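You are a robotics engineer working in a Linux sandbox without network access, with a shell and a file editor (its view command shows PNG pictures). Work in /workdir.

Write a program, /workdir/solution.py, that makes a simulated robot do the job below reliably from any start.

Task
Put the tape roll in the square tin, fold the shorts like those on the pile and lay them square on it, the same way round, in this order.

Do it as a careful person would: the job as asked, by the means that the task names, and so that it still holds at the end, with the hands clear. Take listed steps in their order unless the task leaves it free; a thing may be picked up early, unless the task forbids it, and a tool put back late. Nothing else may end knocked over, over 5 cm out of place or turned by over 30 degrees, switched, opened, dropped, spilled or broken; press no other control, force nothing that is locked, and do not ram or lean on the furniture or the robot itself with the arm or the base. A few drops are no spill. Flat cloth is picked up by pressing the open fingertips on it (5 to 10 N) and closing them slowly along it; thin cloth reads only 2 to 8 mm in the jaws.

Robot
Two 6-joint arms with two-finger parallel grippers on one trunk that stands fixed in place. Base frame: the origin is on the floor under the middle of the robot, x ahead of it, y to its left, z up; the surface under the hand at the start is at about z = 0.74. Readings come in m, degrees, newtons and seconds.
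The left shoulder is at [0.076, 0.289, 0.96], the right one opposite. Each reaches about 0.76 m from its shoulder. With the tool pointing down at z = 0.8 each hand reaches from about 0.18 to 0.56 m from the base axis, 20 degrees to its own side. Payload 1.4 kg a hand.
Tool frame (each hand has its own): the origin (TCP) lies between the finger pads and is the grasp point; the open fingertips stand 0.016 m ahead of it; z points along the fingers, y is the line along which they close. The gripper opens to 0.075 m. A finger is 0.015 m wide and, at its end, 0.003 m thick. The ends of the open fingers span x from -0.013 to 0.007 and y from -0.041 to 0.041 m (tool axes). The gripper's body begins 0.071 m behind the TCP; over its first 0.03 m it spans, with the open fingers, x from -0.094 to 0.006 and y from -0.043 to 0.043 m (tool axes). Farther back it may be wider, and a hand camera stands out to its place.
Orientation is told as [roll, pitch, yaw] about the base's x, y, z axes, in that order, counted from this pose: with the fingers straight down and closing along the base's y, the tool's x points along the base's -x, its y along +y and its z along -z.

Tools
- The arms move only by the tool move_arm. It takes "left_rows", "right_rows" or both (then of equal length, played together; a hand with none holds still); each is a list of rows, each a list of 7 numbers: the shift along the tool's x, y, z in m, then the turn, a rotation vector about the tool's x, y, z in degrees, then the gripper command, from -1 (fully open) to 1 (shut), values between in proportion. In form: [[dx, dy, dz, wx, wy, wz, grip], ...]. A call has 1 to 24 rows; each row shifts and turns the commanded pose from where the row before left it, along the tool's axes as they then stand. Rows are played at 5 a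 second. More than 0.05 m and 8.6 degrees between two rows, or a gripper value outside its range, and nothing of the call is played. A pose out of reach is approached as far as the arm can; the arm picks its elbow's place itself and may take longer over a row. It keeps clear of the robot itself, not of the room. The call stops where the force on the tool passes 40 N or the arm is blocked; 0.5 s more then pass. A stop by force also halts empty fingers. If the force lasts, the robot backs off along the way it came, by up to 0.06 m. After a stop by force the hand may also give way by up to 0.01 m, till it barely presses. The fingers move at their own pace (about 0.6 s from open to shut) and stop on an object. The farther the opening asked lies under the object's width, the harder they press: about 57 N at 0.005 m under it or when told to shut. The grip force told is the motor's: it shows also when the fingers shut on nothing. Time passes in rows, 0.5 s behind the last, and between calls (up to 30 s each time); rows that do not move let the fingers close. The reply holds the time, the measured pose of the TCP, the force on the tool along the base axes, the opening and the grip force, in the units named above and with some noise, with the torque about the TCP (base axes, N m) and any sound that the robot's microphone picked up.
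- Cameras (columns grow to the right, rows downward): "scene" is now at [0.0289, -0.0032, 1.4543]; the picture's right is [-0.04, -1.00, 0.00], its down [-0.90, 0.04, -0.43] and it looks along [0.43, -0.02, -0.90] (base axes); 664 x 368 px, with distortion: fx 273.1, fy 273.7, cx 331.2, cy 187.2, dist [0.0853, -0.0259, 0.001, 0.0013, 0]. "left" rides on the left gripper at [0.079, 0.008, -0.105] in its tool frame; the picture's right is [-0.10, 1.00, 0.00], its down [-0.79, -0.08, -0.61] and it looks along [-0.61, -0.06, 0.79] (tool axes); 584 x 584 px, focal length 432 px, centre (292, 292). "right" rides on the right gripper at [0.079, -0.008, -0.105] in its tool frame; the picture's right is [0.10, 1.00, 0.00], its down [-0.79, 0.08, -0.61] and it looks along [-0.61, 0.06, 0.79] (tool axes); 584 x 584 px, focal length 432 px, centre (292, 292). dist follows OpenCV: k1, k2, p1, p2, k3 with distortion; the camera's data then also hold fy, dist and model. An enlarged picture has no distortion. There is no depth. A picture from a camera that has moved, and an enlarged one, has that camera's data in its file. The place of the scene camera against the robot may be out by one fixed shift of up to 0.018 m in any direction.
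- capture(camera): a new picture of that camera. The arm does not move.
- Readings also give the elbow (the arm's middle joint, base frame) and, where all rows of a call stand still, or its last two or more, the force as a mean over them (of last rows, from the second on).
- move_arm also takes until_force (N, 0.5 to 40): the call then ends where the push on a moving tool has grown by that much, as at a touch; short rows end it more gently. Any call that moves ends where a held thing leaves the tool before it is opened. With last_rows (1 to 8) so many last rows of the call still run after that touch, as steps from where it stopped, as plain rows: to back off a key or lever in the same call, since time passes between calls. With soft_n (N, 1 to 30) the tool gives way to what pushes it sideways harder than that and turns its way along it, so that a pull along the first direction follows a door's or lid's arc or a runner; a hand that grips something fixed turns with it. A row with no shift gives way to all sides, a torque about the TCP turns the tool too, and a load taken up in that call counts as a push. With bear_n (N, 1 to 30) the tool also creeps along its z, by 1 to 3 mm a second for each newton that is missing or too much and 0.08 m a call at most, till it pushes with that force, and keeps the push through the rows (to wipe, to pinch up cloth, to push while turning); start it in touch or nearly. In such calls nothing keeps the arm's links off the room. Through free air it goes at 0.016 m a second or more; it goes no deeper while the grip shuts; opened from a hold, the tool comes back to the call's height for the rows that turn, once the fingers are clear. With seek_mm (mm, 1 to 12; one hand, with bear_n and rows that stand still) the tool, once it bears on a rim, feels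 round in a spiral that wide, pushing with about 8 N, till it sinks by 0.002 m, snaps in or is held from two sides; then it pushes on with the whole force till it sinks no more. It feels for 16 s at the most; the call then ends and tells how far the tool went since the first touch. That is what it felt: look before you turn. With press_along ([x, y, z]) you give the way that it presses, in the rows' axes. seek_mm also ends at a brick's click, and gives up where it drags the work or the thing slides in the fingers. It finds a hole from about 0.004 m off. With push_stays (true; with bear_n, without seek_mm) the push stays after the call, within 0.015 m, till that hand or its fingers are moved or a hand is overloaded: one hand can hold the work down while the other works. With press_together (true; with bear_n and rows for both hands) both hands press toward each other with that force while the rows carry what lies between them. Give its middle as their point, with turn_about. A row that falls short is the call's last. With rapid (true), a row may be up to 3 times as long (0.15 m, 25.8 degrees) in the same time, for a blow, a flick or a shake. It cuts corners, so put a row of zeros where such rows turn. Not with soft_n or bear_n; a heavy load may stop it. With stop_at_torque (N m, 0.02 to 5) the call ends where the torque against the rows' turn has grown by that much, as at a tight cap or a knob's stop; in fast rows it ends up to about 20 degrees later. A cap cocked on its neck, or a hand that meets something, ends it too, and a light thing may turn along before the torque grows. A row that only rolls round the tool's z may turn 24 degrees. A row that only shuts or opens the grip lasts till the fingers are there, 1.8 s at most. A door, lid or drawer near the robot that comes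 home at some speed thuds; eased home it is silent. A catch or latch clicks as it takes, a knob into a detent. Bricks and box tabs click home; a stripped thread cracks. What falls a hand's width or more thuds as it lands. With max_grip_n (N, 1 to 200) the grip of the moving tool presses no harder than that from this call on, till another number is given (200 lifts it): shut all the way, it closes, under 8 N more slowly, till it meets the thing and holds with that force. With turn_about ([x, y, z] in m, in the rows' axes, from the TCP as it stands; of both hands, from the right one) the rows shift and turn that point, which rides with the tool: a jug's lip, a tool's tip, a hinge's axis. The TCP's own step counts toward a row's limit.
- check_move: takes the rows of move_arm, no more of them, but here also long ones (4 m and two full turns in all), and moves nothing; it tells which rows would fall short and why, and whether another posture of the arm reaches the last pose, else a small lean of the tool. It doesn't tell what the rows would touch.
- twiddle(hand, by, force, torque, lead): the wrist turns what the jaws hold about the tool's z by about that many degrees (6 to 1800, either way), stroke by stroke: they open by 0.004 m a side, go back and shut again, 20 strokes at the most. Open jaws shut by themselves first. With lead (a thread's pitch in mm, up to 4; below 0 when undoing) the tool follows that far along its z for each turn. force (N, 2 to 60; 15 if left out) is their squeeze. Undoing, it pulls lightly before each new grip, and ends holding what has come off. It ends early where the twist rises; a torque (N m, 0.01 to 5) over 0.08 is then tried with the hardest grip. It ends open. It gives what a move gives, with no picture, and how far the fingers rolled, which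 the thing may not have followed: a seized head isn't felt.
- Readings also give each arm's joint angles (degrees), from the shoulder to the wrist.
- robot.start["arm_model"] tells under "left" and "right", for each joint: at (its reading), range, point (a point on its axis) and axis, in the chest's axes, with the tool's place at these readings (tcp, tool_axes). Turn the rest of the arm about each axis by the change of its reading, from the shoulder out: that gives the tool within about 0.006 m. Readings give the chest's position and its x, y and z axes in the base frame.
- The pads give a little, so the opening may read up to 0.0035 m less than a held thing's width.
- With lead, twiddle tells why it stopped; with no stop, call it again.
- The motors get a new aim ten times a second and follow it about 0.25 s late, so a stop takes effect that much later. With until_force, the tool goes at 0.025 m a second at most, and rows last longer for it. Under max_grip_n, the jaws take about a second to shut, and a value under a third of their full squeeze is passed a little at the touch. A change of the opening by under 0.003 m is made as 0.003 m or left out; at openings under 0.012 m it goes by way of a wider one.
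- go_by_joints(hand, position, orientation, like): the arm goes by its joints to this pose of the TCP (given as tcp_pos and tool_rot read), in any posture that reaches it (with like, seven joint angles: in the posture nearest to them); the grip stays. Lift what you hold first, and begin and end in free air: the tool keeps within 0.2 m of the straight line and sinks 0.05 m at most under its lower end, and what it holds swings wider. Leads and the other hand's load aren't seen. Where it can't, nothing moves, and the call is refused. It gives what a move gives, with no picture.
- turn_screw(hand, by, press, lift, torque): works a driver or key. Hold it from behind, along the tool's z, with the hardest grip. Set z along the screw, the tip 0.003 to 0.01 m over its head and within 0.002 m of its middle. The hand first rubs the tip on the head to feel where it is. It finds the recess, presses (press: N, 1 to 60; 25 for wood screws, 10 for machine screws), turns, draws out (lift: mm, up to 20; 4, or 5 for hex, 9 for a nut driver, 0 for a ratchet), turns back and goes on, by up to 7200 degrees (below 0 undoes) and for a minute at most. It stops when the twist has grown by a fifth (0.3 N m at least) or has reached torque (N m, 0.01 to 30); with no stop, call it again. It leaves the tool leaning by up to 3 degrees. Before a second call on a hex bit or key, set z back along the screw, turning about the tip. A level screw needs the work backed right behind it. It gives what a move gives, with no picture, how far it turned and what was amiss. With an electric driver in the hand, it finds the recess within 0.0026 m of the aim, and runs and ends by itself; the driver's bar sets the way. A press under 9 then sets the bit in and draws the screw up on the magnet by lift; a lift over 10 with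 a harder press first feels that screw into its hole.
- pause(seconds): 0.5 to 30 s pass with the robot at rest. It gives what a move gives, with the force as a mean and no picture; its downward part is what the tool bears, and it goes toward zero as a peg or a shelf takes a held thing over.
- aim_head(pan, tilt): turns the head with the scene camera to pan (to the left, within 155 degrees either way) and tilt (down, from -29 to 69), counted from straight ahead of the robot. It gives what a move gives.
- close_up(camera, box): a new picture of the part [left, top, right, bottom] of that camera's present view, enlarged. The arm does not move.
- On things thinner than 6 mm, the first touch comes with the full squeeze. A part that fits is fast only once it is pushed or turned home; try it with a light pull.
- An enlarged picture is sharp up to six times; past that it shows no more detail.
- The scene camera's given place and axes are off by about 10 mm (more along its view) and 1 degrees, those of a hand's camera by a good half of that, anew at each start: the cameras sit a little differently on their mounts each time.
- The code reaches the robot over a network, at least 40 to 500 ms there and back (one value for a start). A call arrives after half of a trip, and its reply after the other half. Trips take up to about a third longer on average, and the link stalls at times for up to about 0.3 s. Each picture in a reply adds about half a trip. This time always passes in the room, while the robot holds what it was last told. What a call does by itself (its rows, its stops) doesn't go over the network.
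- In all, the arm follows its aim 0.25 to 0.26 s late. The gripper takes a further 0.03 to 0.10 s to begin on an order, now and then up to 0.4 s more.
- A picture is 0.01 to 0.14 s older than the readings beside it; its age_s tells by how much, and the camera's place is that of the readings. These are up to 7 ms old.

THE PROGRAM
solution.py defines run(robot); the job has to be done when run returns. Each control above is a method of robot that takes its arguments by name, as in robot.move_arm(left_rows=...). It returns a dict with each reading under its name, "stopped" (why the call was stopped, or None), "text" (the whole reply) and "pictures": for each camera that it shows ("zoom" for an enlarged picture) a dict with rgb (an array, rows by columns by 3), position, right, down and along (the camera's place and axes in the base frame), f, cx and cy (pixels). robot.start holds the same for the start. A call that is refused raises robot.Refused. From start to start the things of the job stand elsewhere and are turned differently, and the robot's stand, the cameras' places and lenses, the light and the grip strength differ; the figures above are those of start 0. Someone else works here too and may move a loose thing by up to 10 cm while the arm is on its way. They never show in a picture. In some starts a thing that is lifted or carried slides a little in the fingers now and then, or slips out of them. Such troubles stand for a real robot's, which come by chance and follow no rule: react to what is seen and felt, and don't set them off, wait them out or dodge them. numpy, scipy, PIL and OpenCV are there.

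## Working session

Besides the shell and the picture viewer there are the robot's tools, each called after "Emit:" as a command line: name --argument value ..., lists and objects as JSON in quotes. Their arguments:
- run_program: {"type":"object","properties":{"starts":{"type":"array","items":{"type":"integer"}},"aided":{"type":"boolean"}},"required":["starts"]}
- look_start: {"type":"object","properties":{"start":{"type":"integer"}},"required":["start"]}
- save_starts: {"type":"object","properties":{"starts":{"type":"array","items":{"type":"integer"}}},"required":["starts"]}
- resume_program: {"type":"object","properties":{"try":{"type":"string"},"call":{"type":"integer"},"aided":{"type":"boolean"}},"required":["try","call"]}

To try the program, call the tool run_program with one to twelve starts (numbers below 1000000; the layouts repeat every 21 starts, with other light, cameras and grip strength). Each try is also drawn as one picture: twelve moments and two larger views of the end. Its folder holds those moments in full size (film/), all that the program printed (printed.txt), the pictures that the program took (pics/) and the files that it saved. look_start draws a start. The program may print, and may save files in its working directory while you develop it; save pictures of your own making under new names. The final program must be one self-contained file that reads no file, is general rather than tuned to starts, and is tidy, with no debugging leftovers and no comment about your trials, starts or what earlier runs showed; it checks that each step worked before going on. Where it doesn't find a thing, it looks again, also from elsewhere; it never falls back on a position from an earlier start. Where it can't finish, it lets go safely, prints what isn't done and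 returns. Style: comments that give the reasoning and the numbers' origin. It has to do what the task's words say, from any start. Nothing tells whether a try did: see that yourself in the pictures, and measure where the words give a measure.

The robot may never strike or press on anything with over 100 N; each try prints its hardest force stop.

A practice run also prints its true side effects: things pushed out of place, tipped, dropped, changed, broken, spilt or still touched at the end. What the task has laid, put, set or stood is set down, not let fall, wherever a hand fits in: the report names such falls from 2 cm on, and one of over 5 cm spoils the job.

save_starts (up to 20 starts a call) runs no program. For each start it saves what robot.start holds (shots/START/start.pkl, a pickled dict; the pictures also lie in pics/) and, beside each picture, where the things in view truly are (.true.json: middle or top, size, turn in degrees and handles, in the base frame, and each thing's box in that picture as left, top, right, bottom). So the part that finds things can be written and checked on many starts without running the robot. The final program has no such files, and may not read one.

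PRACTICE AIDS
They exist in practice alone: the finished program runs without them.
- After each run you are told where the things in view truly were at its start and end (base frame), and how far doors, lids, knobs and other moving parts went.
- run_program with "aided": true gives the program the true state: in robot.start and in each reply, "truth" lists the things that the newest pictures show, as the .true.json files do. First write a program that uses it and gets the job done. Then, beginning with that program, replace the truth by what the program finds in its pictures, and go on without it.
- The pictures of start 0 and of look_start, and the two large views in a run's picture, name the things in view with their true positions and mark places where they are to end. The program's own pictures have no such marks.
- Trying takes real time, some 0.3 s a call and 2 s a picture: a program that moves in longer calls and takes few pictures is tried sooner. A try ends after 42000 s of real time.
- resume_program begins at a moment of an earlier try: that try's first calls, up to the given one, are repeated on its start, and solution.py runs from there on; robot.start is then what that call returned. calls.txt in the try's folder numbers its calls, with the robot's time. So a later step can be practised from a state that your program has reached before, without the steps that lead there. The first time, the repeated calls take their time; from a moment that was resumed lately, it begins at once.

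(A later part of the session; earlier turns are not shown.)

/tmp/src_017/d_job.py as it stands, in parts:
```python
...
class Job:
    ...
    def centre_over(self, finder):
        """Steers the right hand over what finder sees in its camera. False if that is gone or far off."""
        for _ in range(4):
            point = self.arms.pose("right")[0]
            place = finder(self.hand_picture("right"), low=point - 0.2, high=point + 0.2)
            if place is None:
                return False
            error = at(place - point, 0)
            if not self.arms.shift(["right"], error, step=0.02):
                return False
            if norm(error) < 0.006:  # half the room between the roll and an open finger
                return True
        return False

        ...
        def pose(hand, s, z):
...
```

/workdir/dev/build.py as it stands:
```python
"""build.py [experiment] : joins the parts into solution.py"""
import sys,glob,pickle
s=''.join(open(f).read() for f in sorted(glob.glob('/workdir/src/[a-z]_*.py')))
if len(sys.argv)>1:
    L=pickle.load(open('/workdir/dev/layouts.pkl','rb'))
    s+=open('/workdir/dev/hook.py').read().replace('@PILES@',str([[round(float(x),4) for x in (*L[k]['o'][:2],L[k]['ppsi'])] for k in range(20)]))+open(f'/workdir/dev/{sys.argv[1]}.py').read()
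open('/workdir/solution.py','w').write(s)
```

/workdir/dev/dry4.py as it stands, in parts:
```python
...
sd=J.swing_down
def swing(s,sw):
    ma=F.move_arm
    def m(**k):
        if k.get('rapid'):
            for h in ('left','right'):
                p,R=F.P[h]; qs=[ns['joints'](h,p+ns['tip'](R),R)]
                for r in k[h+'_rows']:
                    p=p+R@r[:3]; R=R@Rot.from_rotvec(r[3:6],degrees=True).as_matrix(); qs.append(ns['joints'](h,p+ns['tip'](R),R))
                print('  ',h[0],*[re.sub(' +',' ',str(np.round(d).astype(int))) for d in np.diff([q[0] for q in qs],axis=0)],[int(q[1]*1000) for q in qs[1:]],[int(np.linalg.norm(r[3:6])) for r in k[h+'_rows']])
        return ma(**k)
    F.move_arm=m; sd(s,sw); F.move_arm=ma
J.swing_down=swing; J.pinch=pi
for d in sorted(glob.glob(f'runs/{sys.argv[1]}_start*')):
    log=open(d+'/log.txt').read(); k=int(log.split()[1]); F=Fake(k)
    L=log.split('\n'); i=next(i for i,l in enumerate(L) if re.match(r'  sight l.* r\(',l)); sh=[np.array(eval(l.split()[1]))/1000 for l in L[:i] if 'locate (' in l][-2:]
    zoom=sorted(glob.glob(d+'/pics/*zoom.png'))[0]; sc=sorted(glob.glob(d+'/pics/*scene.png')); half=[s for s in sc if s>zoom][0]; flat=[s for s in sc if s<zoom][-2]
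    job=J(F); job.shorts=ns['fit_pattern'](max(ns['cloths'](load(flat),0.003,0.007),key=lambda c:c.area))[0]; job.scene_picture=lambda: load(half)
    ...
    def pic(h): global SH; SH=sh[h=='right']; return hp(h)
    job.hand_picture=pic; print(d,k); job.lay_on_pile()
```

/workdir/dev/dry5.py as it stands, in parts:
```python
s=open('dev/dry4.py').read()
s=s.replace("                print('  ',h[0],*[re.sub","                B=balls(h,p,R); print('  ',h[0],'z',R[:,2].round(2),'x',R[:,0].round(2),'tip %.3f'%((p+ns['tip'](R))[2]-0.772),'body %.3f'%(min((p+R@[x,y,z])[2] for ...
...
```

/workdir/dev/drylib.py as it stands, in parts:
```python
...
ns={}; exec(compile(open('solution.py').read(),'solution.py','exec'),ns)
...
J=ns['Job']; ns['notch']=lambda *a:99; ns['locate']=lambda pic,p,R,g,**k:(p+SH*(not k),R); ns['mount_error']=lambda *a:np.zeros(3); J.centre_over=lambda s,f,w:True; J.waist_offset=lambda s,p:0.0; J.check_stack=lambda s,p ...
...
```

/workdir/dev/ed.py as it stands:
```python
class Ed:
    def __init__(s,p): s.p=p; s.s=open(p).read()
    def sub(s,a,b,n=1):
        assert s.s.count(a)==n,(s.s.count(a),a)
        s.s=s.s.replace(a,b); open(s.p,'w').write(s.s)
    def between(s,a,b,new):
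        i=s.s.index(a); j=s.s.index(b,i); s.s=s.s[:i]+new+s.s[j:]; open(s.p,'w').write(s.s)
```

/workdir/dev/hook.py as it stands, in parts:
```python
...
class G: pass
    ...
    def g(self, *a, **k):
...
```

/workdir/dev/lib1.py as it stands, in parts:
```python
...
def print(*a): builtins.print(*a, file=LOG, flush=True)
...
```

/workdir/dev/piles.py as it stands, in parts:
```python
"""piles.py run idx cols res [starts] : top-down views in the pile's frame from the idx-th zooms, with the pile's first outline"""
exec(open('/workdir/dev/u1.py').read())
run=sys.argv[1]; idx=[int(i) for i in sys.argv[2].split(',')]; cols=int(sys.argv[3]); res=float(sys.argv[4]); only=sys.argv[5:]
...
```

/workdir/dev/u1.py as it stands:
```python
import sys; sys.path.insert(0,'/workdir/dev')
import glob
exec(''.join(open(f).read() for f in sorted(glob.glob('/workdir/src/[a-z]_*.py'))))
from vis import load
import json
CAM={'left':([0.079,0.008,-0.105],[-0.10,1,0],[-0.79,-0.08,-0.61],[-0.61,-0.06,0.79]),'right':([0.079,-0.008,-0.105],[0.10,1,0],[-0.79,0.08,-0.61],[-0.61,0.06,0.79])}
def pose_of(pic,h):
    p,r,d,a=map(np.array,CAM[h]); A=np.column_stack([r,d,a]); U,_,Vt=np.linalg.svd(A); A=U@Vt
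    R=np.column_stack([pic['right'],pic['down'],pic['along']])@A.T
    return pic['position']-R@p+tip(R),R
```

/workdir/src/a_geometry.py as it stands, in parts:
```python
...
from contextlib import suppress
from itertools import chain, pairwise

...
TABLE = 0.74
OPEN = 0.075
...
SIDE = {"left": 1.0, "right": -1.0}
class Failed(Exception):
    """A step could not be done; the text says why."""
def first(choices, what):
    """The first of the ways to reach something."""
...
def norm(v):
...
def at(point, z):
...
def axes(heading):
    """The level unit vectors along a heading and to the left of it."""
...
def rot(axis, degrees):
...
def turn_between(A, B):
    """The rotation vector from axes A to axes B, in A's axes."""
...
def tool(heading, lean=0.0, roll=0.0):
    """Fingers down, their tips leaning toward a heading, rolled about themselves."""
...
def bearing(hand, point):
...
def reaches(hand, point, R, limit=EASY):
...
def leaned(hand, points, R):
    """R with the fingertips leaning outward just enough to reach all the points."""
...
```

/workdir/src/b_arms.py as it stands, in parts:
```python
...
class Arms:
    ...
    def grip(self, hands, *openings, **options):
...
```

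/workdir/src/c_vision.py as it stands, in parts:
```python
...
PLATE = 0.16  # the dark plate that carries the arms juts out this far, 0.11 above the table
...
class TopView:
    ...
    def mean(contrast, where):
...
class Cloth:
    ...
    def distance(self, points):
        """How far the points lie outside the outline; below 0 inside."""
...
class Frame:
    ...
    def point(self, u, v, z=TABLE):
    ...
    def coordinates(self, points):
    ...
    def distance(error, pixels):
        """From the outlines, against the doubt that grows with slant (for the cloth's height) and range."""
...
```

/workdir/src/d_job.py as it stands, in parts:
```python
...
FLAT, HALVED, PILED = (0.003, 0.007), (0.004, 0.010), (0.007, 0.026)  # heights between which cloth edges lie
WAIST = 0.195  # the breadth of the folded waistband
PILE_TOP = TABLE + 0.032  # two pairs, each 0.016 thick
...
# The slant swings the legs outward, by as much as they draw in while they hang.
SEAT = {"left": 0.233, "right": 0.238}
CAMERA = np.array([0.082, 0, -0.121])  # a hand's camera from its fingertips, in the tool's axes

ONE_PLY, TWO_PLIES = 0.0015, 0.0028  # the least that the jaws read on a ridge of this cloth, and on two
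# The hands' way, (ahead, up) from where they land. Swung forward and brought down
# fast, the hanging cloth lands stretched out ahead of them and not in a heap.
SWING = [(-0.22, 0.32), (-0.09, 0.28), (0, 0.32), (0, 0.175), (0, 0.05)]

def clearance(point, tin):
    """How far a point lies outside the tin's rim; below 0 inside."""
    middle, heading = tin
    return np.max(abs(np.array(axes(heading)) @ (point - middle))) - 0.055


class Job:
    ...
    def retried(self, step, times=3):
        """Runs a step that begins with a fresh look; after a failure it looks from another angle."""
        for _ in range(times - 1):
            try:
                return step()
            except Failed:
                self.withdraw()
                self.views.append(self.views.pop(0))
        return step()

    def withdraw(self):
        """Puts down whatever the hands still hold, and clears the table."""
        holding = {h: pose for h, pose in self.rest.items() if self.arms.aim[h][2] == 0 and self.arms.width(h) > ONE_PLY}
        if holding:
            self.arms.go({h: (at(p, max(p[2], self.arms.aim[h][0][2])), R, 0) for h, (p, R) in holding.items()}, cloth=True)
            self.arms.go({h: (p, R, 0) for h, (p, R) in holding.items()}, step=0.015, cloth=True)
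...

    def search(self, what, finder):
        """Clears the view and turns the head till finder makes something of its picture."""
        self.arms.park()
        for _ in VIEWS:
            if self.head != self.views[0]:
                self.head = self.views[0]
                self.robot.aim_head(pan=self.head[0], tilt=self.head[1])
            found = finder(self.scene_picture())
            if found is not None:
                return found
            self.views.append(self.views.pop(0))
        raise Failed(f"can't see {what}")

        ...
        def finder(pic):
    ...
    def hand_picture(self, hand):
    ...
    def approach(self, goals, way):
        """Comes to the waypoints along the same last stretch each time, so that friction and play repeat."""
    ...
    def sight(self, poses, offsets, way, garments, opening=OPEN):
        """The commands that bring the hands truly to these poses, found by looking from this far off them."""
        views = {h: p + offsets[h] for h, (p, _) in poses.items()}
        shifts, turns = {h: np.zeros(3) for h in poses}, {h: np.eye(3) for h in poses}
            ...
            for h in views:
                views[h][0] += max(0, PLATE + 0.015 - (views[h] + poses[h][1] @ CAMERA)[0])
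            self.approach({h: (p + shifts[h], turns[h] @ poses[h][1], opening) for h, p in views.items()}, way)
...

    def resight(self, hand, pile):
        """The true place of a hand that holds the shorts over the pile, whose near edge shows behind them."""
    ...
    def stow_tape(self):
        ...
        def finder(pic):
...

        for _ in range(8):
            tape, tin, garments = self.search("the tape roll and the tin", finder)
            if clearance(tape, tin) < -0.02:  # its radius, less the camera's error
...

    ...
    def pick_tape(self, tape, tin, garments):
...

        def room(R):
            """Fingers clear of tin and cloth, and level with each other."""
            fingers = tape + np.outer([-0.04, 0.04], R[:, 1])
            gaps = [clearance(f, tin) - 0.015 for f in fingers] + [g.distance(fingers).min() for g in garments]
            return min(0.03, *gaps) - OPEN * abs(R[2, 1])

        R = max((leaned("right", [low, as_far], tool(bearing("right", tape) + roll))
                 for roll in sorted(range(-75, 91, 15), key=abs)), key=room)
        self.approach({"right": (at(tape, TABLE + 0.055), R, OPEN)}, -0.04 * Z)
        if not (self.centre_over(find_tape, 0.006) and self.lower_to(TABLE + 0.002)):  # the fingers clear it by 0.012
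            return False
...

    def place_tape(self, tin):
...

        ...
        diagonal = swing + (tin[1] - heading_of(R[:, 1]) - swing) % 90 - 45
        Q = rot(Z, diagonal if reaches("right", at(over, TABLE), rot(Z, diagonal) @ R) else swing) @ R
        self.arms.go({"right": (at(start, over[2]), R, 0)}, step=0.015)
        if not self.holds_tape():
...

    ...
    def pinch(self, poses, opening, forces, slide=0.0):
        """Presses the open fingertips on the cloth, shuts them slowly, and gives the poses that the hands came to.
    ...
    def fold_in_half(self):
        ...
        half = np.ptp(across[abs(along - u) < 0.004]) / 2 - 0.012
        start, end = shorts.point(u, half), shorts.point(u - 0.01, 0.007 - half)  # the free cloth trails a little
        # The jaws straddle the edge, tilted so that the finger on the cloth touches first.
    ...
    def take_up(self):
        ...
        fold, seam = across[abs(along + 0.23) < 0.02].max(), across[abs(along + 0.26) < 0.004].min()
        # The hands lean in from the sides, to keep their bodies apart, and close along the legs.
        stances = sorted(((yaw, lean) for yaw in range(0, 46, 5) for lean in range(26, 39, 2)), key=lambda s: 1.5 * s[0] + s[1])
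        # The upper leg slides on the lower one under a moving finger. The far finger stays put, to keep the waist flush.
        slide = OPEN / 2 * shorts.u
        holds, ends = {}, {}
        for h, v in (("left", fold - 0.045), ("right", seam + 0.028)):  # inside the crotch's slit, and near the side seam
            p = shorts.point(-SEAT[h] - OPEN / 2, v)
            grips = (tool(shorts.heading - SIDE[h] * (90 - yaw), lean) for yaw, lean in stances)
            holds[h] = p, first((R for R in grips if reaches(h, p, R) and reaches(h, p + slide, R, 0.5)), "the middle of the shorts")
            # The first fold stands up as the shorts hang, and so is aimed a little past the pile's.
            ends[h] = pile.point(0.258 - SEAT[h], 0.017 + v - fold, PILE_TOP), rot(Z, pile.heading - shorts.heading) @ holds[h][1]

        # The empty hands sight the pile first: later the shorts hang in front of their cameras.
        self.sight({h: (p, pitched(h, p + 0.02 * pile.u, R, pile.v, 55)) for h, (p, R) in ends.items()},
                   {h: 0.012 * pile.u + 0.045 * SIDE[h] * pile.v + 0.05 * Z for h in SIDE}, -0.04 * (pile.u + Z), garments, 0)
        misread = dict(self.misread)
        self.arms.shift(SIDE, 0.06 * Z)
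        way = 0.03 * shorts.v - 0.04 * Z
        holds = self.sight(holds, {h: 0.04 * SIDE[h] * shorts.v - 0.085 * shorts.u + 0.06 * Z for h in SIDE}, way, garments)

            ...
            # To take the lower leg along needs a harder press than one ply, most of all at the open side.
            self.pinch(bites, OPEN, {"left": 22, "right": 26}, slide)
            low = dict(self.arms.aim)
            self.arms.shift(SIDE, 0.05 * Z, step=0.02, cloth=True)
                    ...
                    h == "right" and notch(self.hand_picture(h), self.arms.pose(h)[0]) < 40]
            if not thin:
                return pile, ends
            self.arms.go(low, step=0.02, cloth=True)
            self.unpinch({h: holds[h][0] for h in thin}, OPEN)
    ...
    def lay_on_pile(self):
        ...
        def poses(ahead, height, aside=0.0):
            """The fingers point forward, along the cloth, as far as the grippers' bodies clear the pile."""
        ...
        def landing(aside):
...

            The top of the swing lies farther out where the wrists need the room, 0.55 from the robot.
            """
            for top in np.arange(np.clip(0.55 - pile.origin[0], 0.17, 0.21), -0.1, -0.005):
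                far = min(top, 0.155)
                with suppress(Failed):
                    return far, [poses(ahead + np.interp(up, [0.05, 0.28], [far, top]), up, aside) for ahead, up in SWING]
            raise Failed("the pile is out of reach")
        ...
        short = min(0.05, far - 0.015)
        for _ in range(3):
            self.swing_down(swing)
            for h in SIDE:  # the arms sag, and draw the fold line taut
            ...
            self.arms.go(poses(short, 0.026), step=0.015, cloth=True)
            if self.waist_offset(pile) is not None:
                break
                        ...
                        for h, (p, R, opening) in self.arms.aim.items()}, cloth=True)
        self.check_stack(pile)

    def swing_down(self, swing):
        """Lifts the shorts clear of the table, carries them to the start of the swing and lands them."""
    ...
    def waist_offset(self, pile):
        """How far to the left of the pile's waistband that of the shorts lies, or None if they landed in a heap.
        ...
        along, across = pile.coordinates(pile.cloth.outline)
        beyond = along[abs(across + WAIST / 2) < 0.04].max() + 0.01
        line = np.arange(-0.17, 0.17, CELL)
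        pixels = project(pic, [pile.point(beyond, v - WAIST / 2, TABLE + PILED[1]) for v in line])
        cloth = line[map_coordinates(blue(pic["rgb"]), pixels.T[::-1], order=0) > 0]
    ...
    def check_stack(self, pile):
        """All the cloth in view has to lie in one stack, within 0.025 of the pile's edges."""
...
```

View /workdir/m0.png

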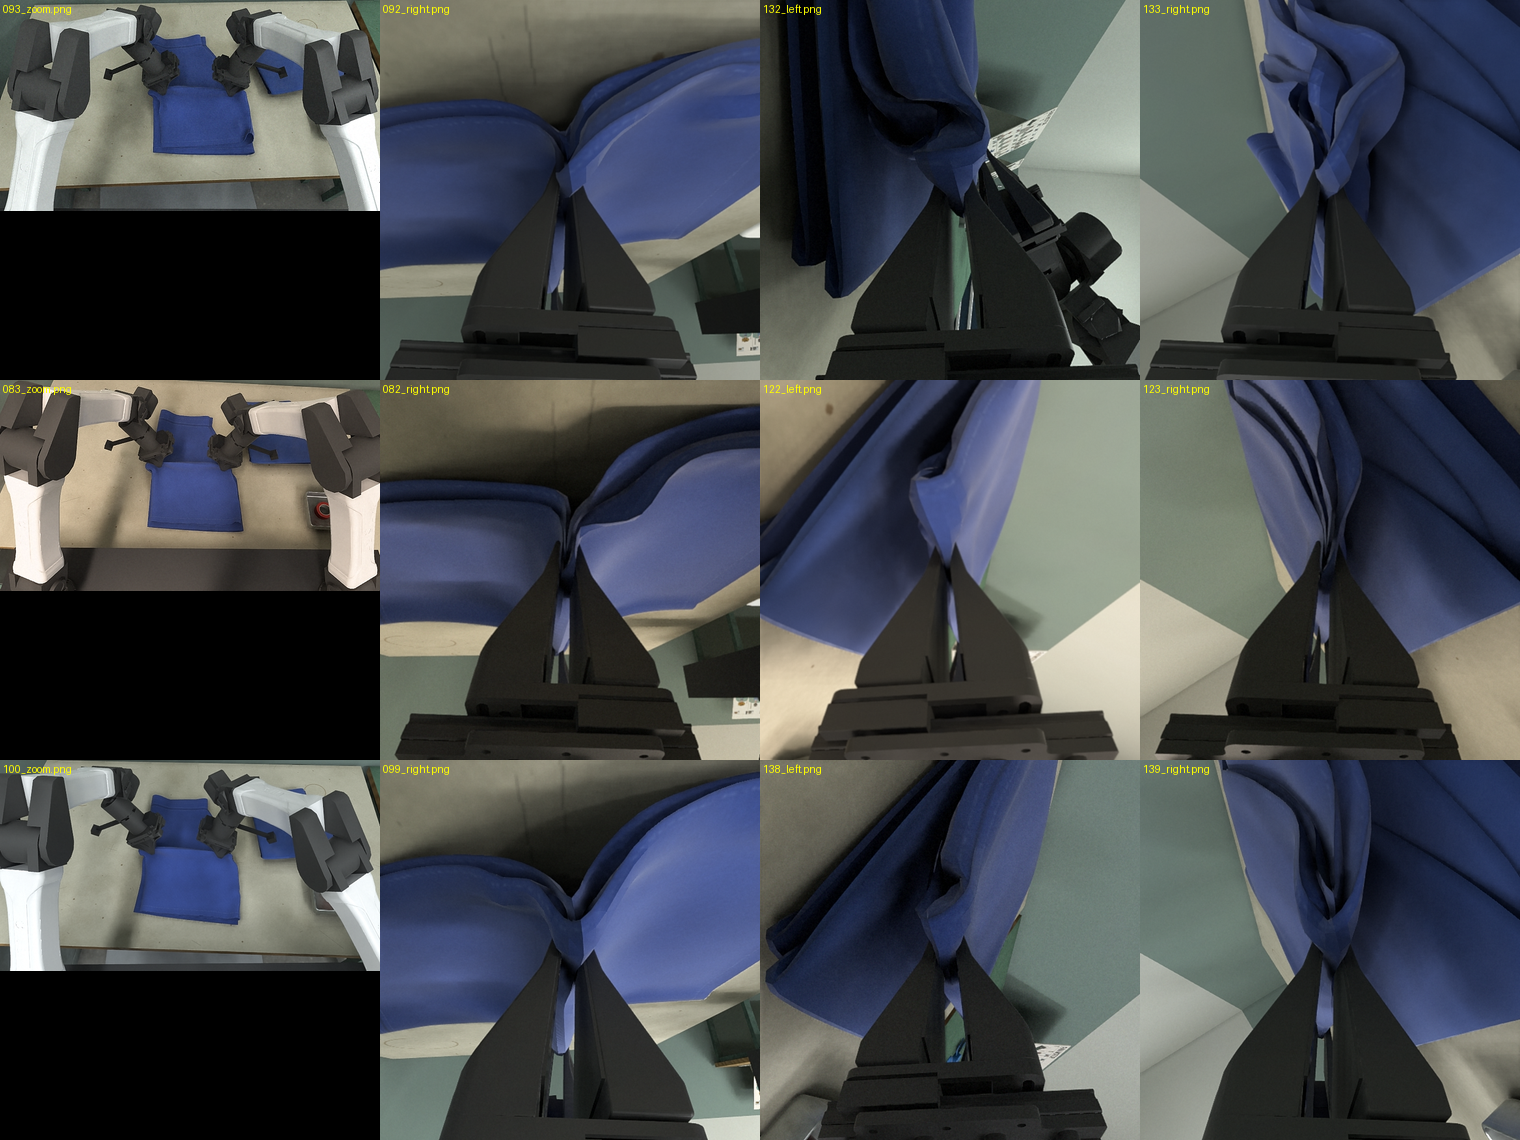

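```bash
cd /workdir; cat > dev/dry6.py <<'E'
s=open('dev/dry4.py').read()
a=s.index("def swing(s,sw)"); b=s.index("J.swing_down=swing")
s=s[:a]+'''
tu=J.take_up
def take(s): s.T=tu(s); return s.T
J.take_up=take
def swing(s,sw):
    pile,ends=s.T; out=[]
    for h in ('left','right'):
        R=ends[h][1]; t=R.T@pile.v; tw=lambda Q:'%d/%d'%(np.degrees(np.arcsin(Q@t@pile.u)),np.degrees(np.arcsin((Q@t)[2])))
        out+=[h[0],'lean %d yaw %d'%(round(np.degrees(np.arccos(-R[2,2]))),round(90-abs(ns['heading_of'](R[:,2])-pile.heading))),'top',tw(sw[2][h][1]),'land',tw(sw[-1][h][1])]
    print('  far %.3f v %.3f'%pile.coordinates(sw[-1]['left'][0]+s.misread['left'][0]),*out); sd(s,sw)
'''+s[b:]
s=s.replace("log=open(d+'/log.txt').read();","log=open(d+'/log.txt').read()\n    if 'folded' not in log: continue\n    pass;").replace("print(d,k);","print(d[-3:],'L%d'%k,end='');")
exec(s)
E
python dev/dry6.py 030; python dev/dry6.py 029
```

```text
168 L0  far 0.130 v -0.028 l lean 26 yaw 0 top 24/-4 land 20/2 r lean 26 yaw 0 top 0/0 land 0/0
171 L3  far 0.150 v -0.058 l lean 26 yaw 0 top 27/-4 land 23/2 r lean 26 yaw 0 top 0/0 land 0/0
172 L4  far 0.145 v -0.058 l lean 26 yaw 0 top 3/-2 land 3/2 r lean 26 yaw 0 top 0/0 land 0/0
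174 L6  far 0.085 v -0.028 l lean 26 yaw 0 top 38/-4 land 39/3 r lean 26 yaw 0 top 0/0 land 4/-1
176 L8  far 0.175 v -0.058 l lean 26 yaw 0 top 13/-3 land 12/2 r lean 38 yaw 40 top 20/-24 land 7/-22
178 L10  far 0.180 v -0.058 l lean 26 yaw 0 top 17/-4 land 8/0 r lean 26 yaw 0 top 0/0 land 0/0
180 L12  far 0.075 v -0.028 l lean 26 yaw 0 top 1/-3 land 1/3 r lean 34 yaw 10 top 0/0 land 0/0
181 L13  far 0.180 v -0.058 l lean 26 yaw 0 top 42/-5 land 38/1 r lean 26 yaw 0 top 5/0 land 8/-2
182 L14  far 0.180 v -0.058 l lean 26 yaw 0 top 27/-5 land 24/1 r lean 26 yaw 0 top 0/0 land 0/0
184 L16  far 0.180 v -0.058 l lean 26 yaw 0 top 23/-4 land 21/2 r lean 26 yaw 0 top 0/0 land 0/0
187 L19  far 0.145 v -0.058 l lean 26 yaw 0 top 9/-4 land 8/2 r lean 38 yaw 15 top 0/0 land 0/0
147 L0  far 0.110 v -0.028 l lean 26 yaw 0 top 22/-4 land 21/2 r lean 26 yaw 0 top 0/0 land 0/0
148 L1  far 0.180 v -0.058 l lean 26 yaw 0 top 16/-4 land 12/2 r lean 26 yaw 0 top 0/0 land 0/0
149 L2  far 0.180 v -0.058 l lean 26 yaw 0 top 15/-4 land 6/0 r lean 26 yaw 0 top 0/0 land 0/0
150 L3  far 0.170 v -0.058 l lean 26 yaw 0 top 27/-4 land 27/3 r lean 26 yaw 0 top 0/0 land 0/0
152 L5  far 0.180 v -0.058 l lean 26 yaw 0 top 3/-3 land 0/0 r lean 26 yaw 0 top 0/0 land 0/0
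153 L6  far 0.115 v -0.028 l lean 26 yaw 0 top 34/-4 land 37/3 r lean 26 yaw 0 top 1/0 land 6/-1
155 L8  far 0.175 v -0.058 l lean 26 yaw 0 top 14/-4 land 14/3 r lean 38 yaw 35 top 22/-22 land 14/-31
158 L11  far 0.180 v -0.058 l lean 26 yaw 0 top 9/-3 land 0/0 r lean 26 yaw 0 top 0/0 land 0/0
160 L13  far 0.180 v -0.058 l lean 26 yaw 0 top 39/-5 land 36/1 r lean 26 yaw 0 top 3/0 land 7/-1
162 L15  far 0.140 v -0.043 l lean 26 yaw 0 top 36/-4 land 31/2 r lean 26 yaw 0 top 2/0 land 7/-1
164 L17  far 0.180 v -0.058 l lean 26 yaw 0 top 20/-4 land 18/2 r lean 26 yaw 0 top 0/0 land 0/0
165 L18  far 0.160 v -0.058 l lean 26 yaw 0 top 27/-4 land 28/3 r lean 26 yaw 0 top 0/0 land 0/0
```

```bash
cd /workdir; nproc; cat > dev/opt4.py <<'E'
import sys, numpy as np
sys.path.insert(0,'/workdir/dev'); from chain3 import *
rng=np.random.default_rng(1); m=24
lo,hi=np.array([[0.026,0.3,1,12,0.003,0.45,-0.005,0.5],[0.04,0.8,2.3,30,0.01,0.8,0.035,1.5]]); par=lo+(hi-lo)*np.array([rng.permutation(m) for _ in range(8)]).T/(m-1)
def ev(P):
    r,l=sim(np.repeat(P,m,0),np.tile(par,(len(P),1)),low=True); return r.reshape(len(P),m,2),l.reshape(len(P),m)
def show(P):
    r,l=ev(np.array([P])); print(np.round(P,3).tolist(),np.sort(r[0,:,0]*100).round().astype(int)[[0,1,2,3,5,8,12,20]],np.sort(r[0,:,1]*100).round().astype(int)[[0,2,12]],l.min().round(3),flush=True)
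if sys.argv[1]=='x':
  for P in ([(-0.22, 0.32), (-0.09, 0.28), (0, 0.32), (0, 0.175), (0, 0.05)],[(-0.25, 0.32), (-0.11, 0.28), (0, 0.32), (0, 0.175), (0, 0.05)],[(-0.22,0.335),(-0.09,0.295),(0,0.335),(0,0.19),(0,0.07)],[(-0.22,0.34),(-0.09,0.3),(0,0.345),(0,0.2),(0,0.07)],[(-0.24,0.34),(-0.105,0.3),(0,0.345),(0,0.2),(0,0.07)],[(-0.24,0.34),(-0.105,0.3),(0,0.36),(0,0.215),(0,0.07)]): show(P)
  sys.exit()
rng=np.random.default_rng(int(sys.argv[1])); B=60; mu=np.array([(-0.23,0.335),(-0.1,0.295),(0,0.335),(0,0.19),(0,0.07)]); sd=np.full((5,2),0.02)
for it in range(16):
    P=mu+sd*rng.normal(size=(B,5,2)); P[:,4]=0,0.07; P[:,3,0]=0; P[...,0]=P[...,0].clip(-0.24,0); P[:,0,1]=P[:,0,1].clip(0.32,0.35)
    for i in (3,2,1,0):
        d=P[:,i]-P[:,i+1]; P[:,i]=P[:,i+1]+d*np.minimum(1,0.145/np.linalg.norm(d,axis=1,keepdims=True))
    r,l=ev(P); s=(0.7*r[...,0]+0.3*r[...,1]-2*np.maximum(0,0.005-l)).mean(1); o=np.argsort(-s)[:10]; mu=P[o].mean(0); sd=0.6*P[o].std(0)+0.4*sd
show(mu)
E
export OMP_NUM_THREADS=1; python dev/opt4.py x; timeout 540 python dev/opt4.py 1 & timeout 540 python dev/opt4.py 2; wait
```

```text
2
[[-0.22, 0.32], [-0.09, 0.28], [0.0, 0.32], [0.0, 0.175], [0.0, 0.05]] [ 7  8  9 12 14 18 19 21] [ 9 10 11] 0.005
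[[-0.25, 0.32], [-0.11, 0.28], [0.0, 0.32], [0.0, 0.175], [0.0, 0.05]] [ 2  3  7  8 14 17 21 22] [10 11 12] 0.0
[[-0.22, 0.335], [-0.09, 0.295], [0.0, 0.335], [0.0, 0.19], [0.0, 0.07]] [ 8 14 14 16 17 20 20 21] [ 8  9 10] 0.02
[[-0.22, 0.34], [-0.09, 0.3], [0.0, 0.345], [0.0, 0.2], [0.0, 0.07]] [ 7 16 16 16 18 19 20 21] [ 8  9 11] 0.029
[[-0.24, 0.34], [-0.105, 0.3], [0.0, 0.345], [0.0, 0.2], [0.0, 0.07]] [16 16 16 18 19 20 20 21] [ 8 10 11] 0.028
[[-0.24, 0.34], [-0.105, 0.3], [0.0, 0.36], [0.0, 0.215], [0.0, 0.07]] [14 15 19 19 19 20 20 21] [ 9 10 10] 0.03
[[-0.219, 0.326], [-0.085, 0.271], [-0.0, 0.322], [0.0, 0.177], [0.0, 0.07]] [14 15 18 18 18 20 21 21] [ 9 10 11] 0.005
[[-0.232, 0.33], [-0.1, 0.27], [-0.0, 0.341], [0.0, 0.196], [0.0, 0.07]] [16 18 19 19 19 20 21 21] [ 8 10 11] 0.004
```

```bash
cd /workdir; cat > /tmp/p4.py <<'E'
exec(open('dev/ed.py').read())
e=Ed('src/d_job.py')
e.sub('''CAMERA = np.array([0.082, 0, -0.121])  # a hand's camera from its fingertips, in the tool's axes
''','''# A hand's camera and the corners of its body, from its fingertips and in the tool's axes.
HAND_CORNERS = np.array([(0.082, 0, -0.121)] + [(x, y, -0.087) for x in (-0.091, 0.009) for y in (-0.043, 0.043)])
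''')
e.between("# fast, the hanging cloth","def clearance",'''# fast, the hanging cloth lands stretched out ahead of them and not in a heap. It ends high
# enough for the soft arms to sag and overshoot by 0.04 without touching the pile.
SWING = [(-0.238, 0.335), (-0.105, 0.29), (0, 0.345), (0, 0.205), (0, 0.07)]


def overhang(point, R):
    """How far a hand would reach back over the robot's plate, which blinds its camera and stops its body."""
    return max(0, PLATE + 0.012 - point[0] - (HAND_CORNERS @ R[0]).min())


''')
e.sub("views[h][0] += max(0, PLATE + 0.015 - (views[h] + poses[h][1] @ CAMERA)[0])","views[h][0] += overhang(views[h], poses[h][1])")
e.sub('''    def search(self, what, finder):
        """Clears the view and turns the head till finder makes something of its picture."""
''','''    def search(self, what, finder, by_hand=False):
        """Clears the view and turns the head till finder makes something of its picture.

        The right hand can also look along the strip of table that the plate hides from the head.
        """
''')
e.sub('''            self.views.append(self.views.pop(0))
        raise Failed(f"can't see {what}")
''','''            self.views.append(self.views.pop(0))
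        for y, heading in ((-0.42, 80), (-0.12, -70)) if by_hand else ():
            self.approach({"right": (np.array([0.25, y, 0.92]), tool(heading), OPEN)}, -0.02 * Z)
            found = finder(self.hand_picture("right"))
            if found is not None:
                return found
        raise Failed(f"can't see {what}")
''')
e.sub('self.search("the tape roll and the tin", finder)','self.search("the tape roll and the tin", finder, by_hand=True)')
e.between('        def room(R):','        self.approach({"right": (at(tape, TABLE + 0.055)','''        def room(R):
            """Fingers clear of tin and cloth and level with each other; the hand leans in only to clear the plate."""
            fingers = tape + np.outer([-0.04, 0.04], R[:, 1])
            gaps = [clearance(f, tin) - 0.015 for f in fingers] + [g.distance(fingers).min() for g in garments]
            return min(0.03, *gaps) - OPEN * abs(R[2, 1]) - 3 * max(overhang(tape, R), overhang(tin[0], R))

        grips = [(lean, leaned("right", [low, as_far], tool(bearing("right", tape) + roll, -lean)))
                 for lean in (0, 10, 20, 28) for roll in sorted(range(-75, 91, 15), key=abs)]
        R = max(grips, key=lambda grip: room(grip[1]) - 0.001 * grip[0])[1]
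''')
e.sub('''        Q = rot(Z, diagonal if reaches("right", at(over, TABLE), rot(Z, diagonal) @ R) else swing) @ R
''','''        turns = [a for a in (diagonal, swing, 0) if a == swing or reaches("right", at(over, TABLE), rot(Z, a) @ R)]
        Q = min((rot(Z, a) @ R for a in turns), key=lambda Q: overhang(over, Q))
''')
e.sub("shorts.point(u - 0.01, 0.007 - half)","shorts.point(u - 0.007, 0.008 - half)")
e.between("        # The hands lean in from the sides","        # The empty hands sight",'''        # The upper leg slides on the lower one under a moving finger. The far finger stays put, to keep the waist flush.
        slide = OPEN / 2 * shorts.u
        holds, ends = {}, {}
        for h, v in (("left", fold - 0.04), ("right", seam + 0.028)):  # beside the crotch's slit, and near the side seam
            # The first fold stands up as the shorts hang, and so is aimed a little past the pile's.
            p, end = shorts.point(-SEAT[h] - OPEN / 2, v), pile.point(SETBACK[h], 0.012 + v - fold, PILE_TOP)
            # The hands close along the legs and lean in from the sides, to keep their bodies apart. They
            # lean more where the arm has to reach across to the pile, or it would twist the cloth there.
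            least = int(np.clip(SIDE[h] * (pile.heading - bearing(h, end)) - 10, 26, 38))
            stances = sorted(product(range(0, 46, 5), range(least, 39)), key=lambda s: 1.5 * s[0] + s[1])
            # The near finger is tilted down: only under load does it take the lower leg along.
            grips = (rot(shorts.v, -2) @ tool(shorts.heading - SIDE[h] * (90 - yaw), lean) for yaw, lean in stances)
            holds[h] = p, first((R for R in grips if reaches(h, p, R) and reaches(h, p + slide, R, 0.503)), "the middle of the shorts")
            ends[h] = end, rot(Z, pile.heading - shorts.heading) @ holds[h][1]

''')
e.sub('''SEAT = {"left": 0.233, "right": 0.238}
''','''SEAT = {"left": 0.233, "right": 0.236}
SETBACK = {"left": 0.018, "right": 0.007}  # from the pile's near edge to where the fingertips let go
''')
e.sub('''            self.pinch(bites, OPEN, {"left": 22, "right": 26}, slide)
''','''            for h, (_, Q) in self.pinch(bites, OPEN, {"left": 22, "right": 26}, slide).items():
                # The drag of a loaded near finger tips the hand by about 7 degrees; a next bite makes up for less.
                p, R = holds[h]
                holds[h] = p, rot(shorts.v, R @ turn_between(R, Q) @ shorts.v - 7) @ R
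''')
e.sub("0.55 from the robot","0.57 from the robot")
e.sub("np.clip(0.55 - pile.origin[0], 0.17, 0.21)","np.clip(0.57 - pile.origin[0], 0.17, 0.225)")
e.sub("np.interp(up, [0.05, 0.28], [far, top])","np.interp(up, [0.07, 0.29], [far, top])")
e=Ed('src/a_geometry.py'); e.sub("import chain, pairwise","import chain, pairwise, product")
E
python /tmp/p4.py; python dev/build.py; python dev/dry2.py "0,0,0"; python dev/dry6.py 030
```

```text
0 t 108 calls 50 0  
1 t 108 calls 50 0  
2 t 109 calls 50 0  
3 t 109 calls 50 0  
4 t 107 calls 50 0  
5 t 107 calls 50 0  
6 t 106 calls 50 0  
7 t 105 calls 50 0  
8 t 106 calls 50 0  
9 t 110 calls 50 0  
10 t 108 calls 50 0  
11 t 108 calls 50 0  
12 t 104 calls 50 0  
13 t 109 calls 50 0  
14 t 107 calls 50 0  
15 t 109 calls 50 0  
16 t 108 calls 50 0  
17 t 108 calls 50 0  
18 t 107 calls 50 0  
19 t 105 calls 50 0  
168 L0  far 0.123 v -0.028 l lean 36 yaw 3 top 14/-6 land 11/2 r lean 26 yaw 4 top 0/0 land 0/0
171 L3  far 0.148 v -0.058 l lean 38 yaw 3 top 14/-6 land 10/2 r lean 26 yaw 4 top 0/0 land 0/0
172 L4  far 0.148 v -0.058 l lean 26 yaw 4 top 4/-4 land 2/1 r lean 26 yaw 4 top 0/0 land 0/0
174 L6  far 0.078 v -0.028 l lean 38 yaw 3 top 29/-7 land 23/3 r lean 26 yaw 4 top 0/0 land 4/0
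176 L8  far 0.173 v -0.058 l lean 28 yaw 4 top 12/-4 land 9/2 r lean 39 yaw 32 top 19/-15 land 3/-6
178 L10  far 0.173 v -0.058 l lean 38 yaw 3 top 8/-5 land 0/0 r lean 26 yaw 4 top 0/0 land 0/0
180 L12  far 0.073 v -0.028 l lean 26 yaw 4 top 2/-4 land 1/2 r lean 34 yaw 8 top 0/0 land 0/0
181 L13  far 0.173 v -0.058 l lean 38 yaw 3 top 31/-8 land 22/1 r lean 26 yaw 4 top 5/0 land 7/-1
182 L14  far 0.173 v -0.058 l lean 38 yaw 3 top 17/-7 land 8/0 r lean 26 yaw 4 top 0/0 land 0/0
184 L16  far 0.173 v -0.058 l lean 37 yaw 3 top 12/-6 land 4/1 r lean 26 yaw 4 top 0/0 land 0/0
187 L19  far 0.143 v -0.058 l lean 26 yaw 4 top 12/-5 land 8/1 r lean 38 yaw 12 top 1/0 land 0/0
```

```bash
cd /workdir; cat > /tmp/p5.py <<'E'
exec(open('dev/ed.py').read())
e=Ed('src/d_job.py')
e.sub("bearing(h, end)) - 10, 26, 38)","bearing(h, end)) - 14, 26, 38)")
e.sub('''            if not thin:
                return pile, ends
''','''            if not thin:
                return pile, {h: (p + (low[h][0] - holds[h][0]) @ shorts.v * pile.v, R) for h, (p, R) in ends.items()}
''')
e.sub("0.012 + v - fold","0.014 + v - fold")
e.sub("        for _ in range(3):\n            self.swing_down(swing)","        for _ in range(4):\n            self.swing_down(swing)")
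e.between("            if self.waist_offset(pile) is not None:","            apart = ",'''            waist = self.waist_offset(pile)
            if waist is not None:
                break
        # Sliding cloth follows the hands sideways as a whole, so the waist's offset is shared with the fold.
        to_go = np.mean([(p - self.arms.pose(h)[0] - self.misread[h][0]) @ pile.v for h, (p, _) in ends.items()])
        trim = 0.0 if waist is None else np.clip(-0.6 * (waist + to_go), -0.012, 0.012)
        # The soft arms trail their commands; the last stretches make up for that, but keep the fold line taut.
        for (ahead, height), onward in pairwise([(short, 0.026), (0.4 * short, 0.022), (0, 0.018)]):
            lag = {h: p + ahead * pile.u + trim * pile.v + height * Z - self.resight(h, pile) for h, (p, _) in ends.items()}
''')
e.sub('''        self.check_stack(pile)
''','''        if waist is None:
            raise Failed("the shorts won't land stretched out")
        self.check_stack(pile)
''')
e.sub("pile.point(beyond, v - WAIST / 2, TABLE + PILED[1])","pile.point(beyond, v - WAIST / 2, PILE_TOP)")
e.sub(".max() + 0.01\n        line",".max() + 0.004\n        line")
E
python /tmp/p5.py; python dev/build.py; python dev/dry2.py "0.01,0.02,0" 0 8 9 12;  python dev/dry4.py 029 | sed -E 's/^ +([lr]) .*(\[[0-9, ]+\] \[[0-9, ]+\])$/\1 \2/' | paste - - -; python dev/build.py e6
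```

```text
0 t 118 calls 58 0  
8 t 117 calls 58 0  
9 t 120 calls 58 0  
12 t 114 calls 58 0  
runs/029_start147 0	l [439, 505, 491, 496] [0, 15, 15, 8]	r [372, 471, 418, 422] [8, 0, 0, 7]
runs/029_start148 1	l [444, 491, 490, 491] [0, 19, 19, 9]	r [338, 447, 380, 368] [0, 0, 0, 7]
runs/029_start149 2	l [453, 490, 482, 472] [0, 16, 16, 7]	r [321, 415, 348, 340] [13, 0, 0, 7]
runs/029_start150 3	l [449, 505, 491, 491] [0, 14, 14, 8]	r [366, 466, 400, 389] [11, 1, 0, 7]
runs/029_start152 5	l [422, 491, 482, 476] [0, 16, 16, 7]	r [241, 354, 276, 263] [0, 0, 0, 7]
runs/029_start153 6	l [459, 505, 496, 505] [0, 13, 13, 8]	r [432, 488, 489, 478] [9, 7, 12, 7]
runs/029_start155 8	l [431, 505, 491, 491] [0, 13, 13, 7]	r [409, 505, 491, 491] [0, 14, 14, 8]
runs/029_start158 11	l [425, 489, 446, 436] [0, 3, 3, 7]	r [376, 478, 420, 414] [5, 0, 0, 7]
runs/029_start160 13	l [490, 490, 490, 491] [3, 18, 18, 9]	r [402, 491, 451, 420] [9, 2, 4, 7]
runs/029_start162 15	l [454, 505, 491, 501] [0, 10, 10, 9]	r [338, 448, 390, 373] [12, 7, 0, 8]
runs/029_start164 17	l [452, 491, 489, 485] [0, 18, 18, 7]	r [341, 435, 370, 362] [12, 0, 0, 7]
runs/029_start165 18	l [451, 505, 491, 491] [0, 14, 14, 7]	r [393, 489, 425, 415] [9, 0, 0, 7]
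```

```bash
cd /workdir && ls && wc -l src/* solution.py && ls dev runs 2>/dev/null | head -100
```

```text
__pycache__
dev
log.txt
m0.png
m1.png
old
pics
runs
shots
solution.py
src
start0
z.png
z2.png
   175 src/a_geometry.py
   109 src/b_arms.py
   341 src/c_vision.py
   479 src/d_job.py
  1185 solution.py
  2289 total
dev:
areas.py
build.py
calib.py
chain.py
chain2.py
chain3.py
dry.py
dry2.py
dry3.py
dry4.py
dry5.py
dry6.py
drylib.py
e1.py
e2.py
e2b.py
e3.py
e4.py
e5.py
e6.py
e7.py
e8.py
e9.py
ed.py
flat.pkl
gap.py
hook.py
kin.py
layouts.pkl
lib0.py
lib1.py
loc.py
loc2.py
loc3.py
loc4.py
loc5.py
loc6.py
loc7.py
logs.sh
m2.py
mid.py
mont.py
n1.py
opt.py
opt3.py
opt4.py
own.npy
p1.py
p2.py
p3.py
p4.py
p5.py
p5b.py
p6.py
p7.py
par.npy
par1.npy
par2.npy
piles.py
pin.py
q1.py
q2.py
q3.py
q4.py
q5.py
q6.py
r1.py
r2.py
r3.py
sc1.py
sc2.py
sc3.py
see1.py
see2.py
swt.py
t1.py
t2.py
t3.py
t4.py
t5.py
t6.py
tin1.py
tops.py
u1.py
var.py
vis.py

runs:
002_start9
003_start21
003_start22
003_start23
003_start24
003_start25
003_start26
003_start27
003_start28
003_start29
003_start30
```

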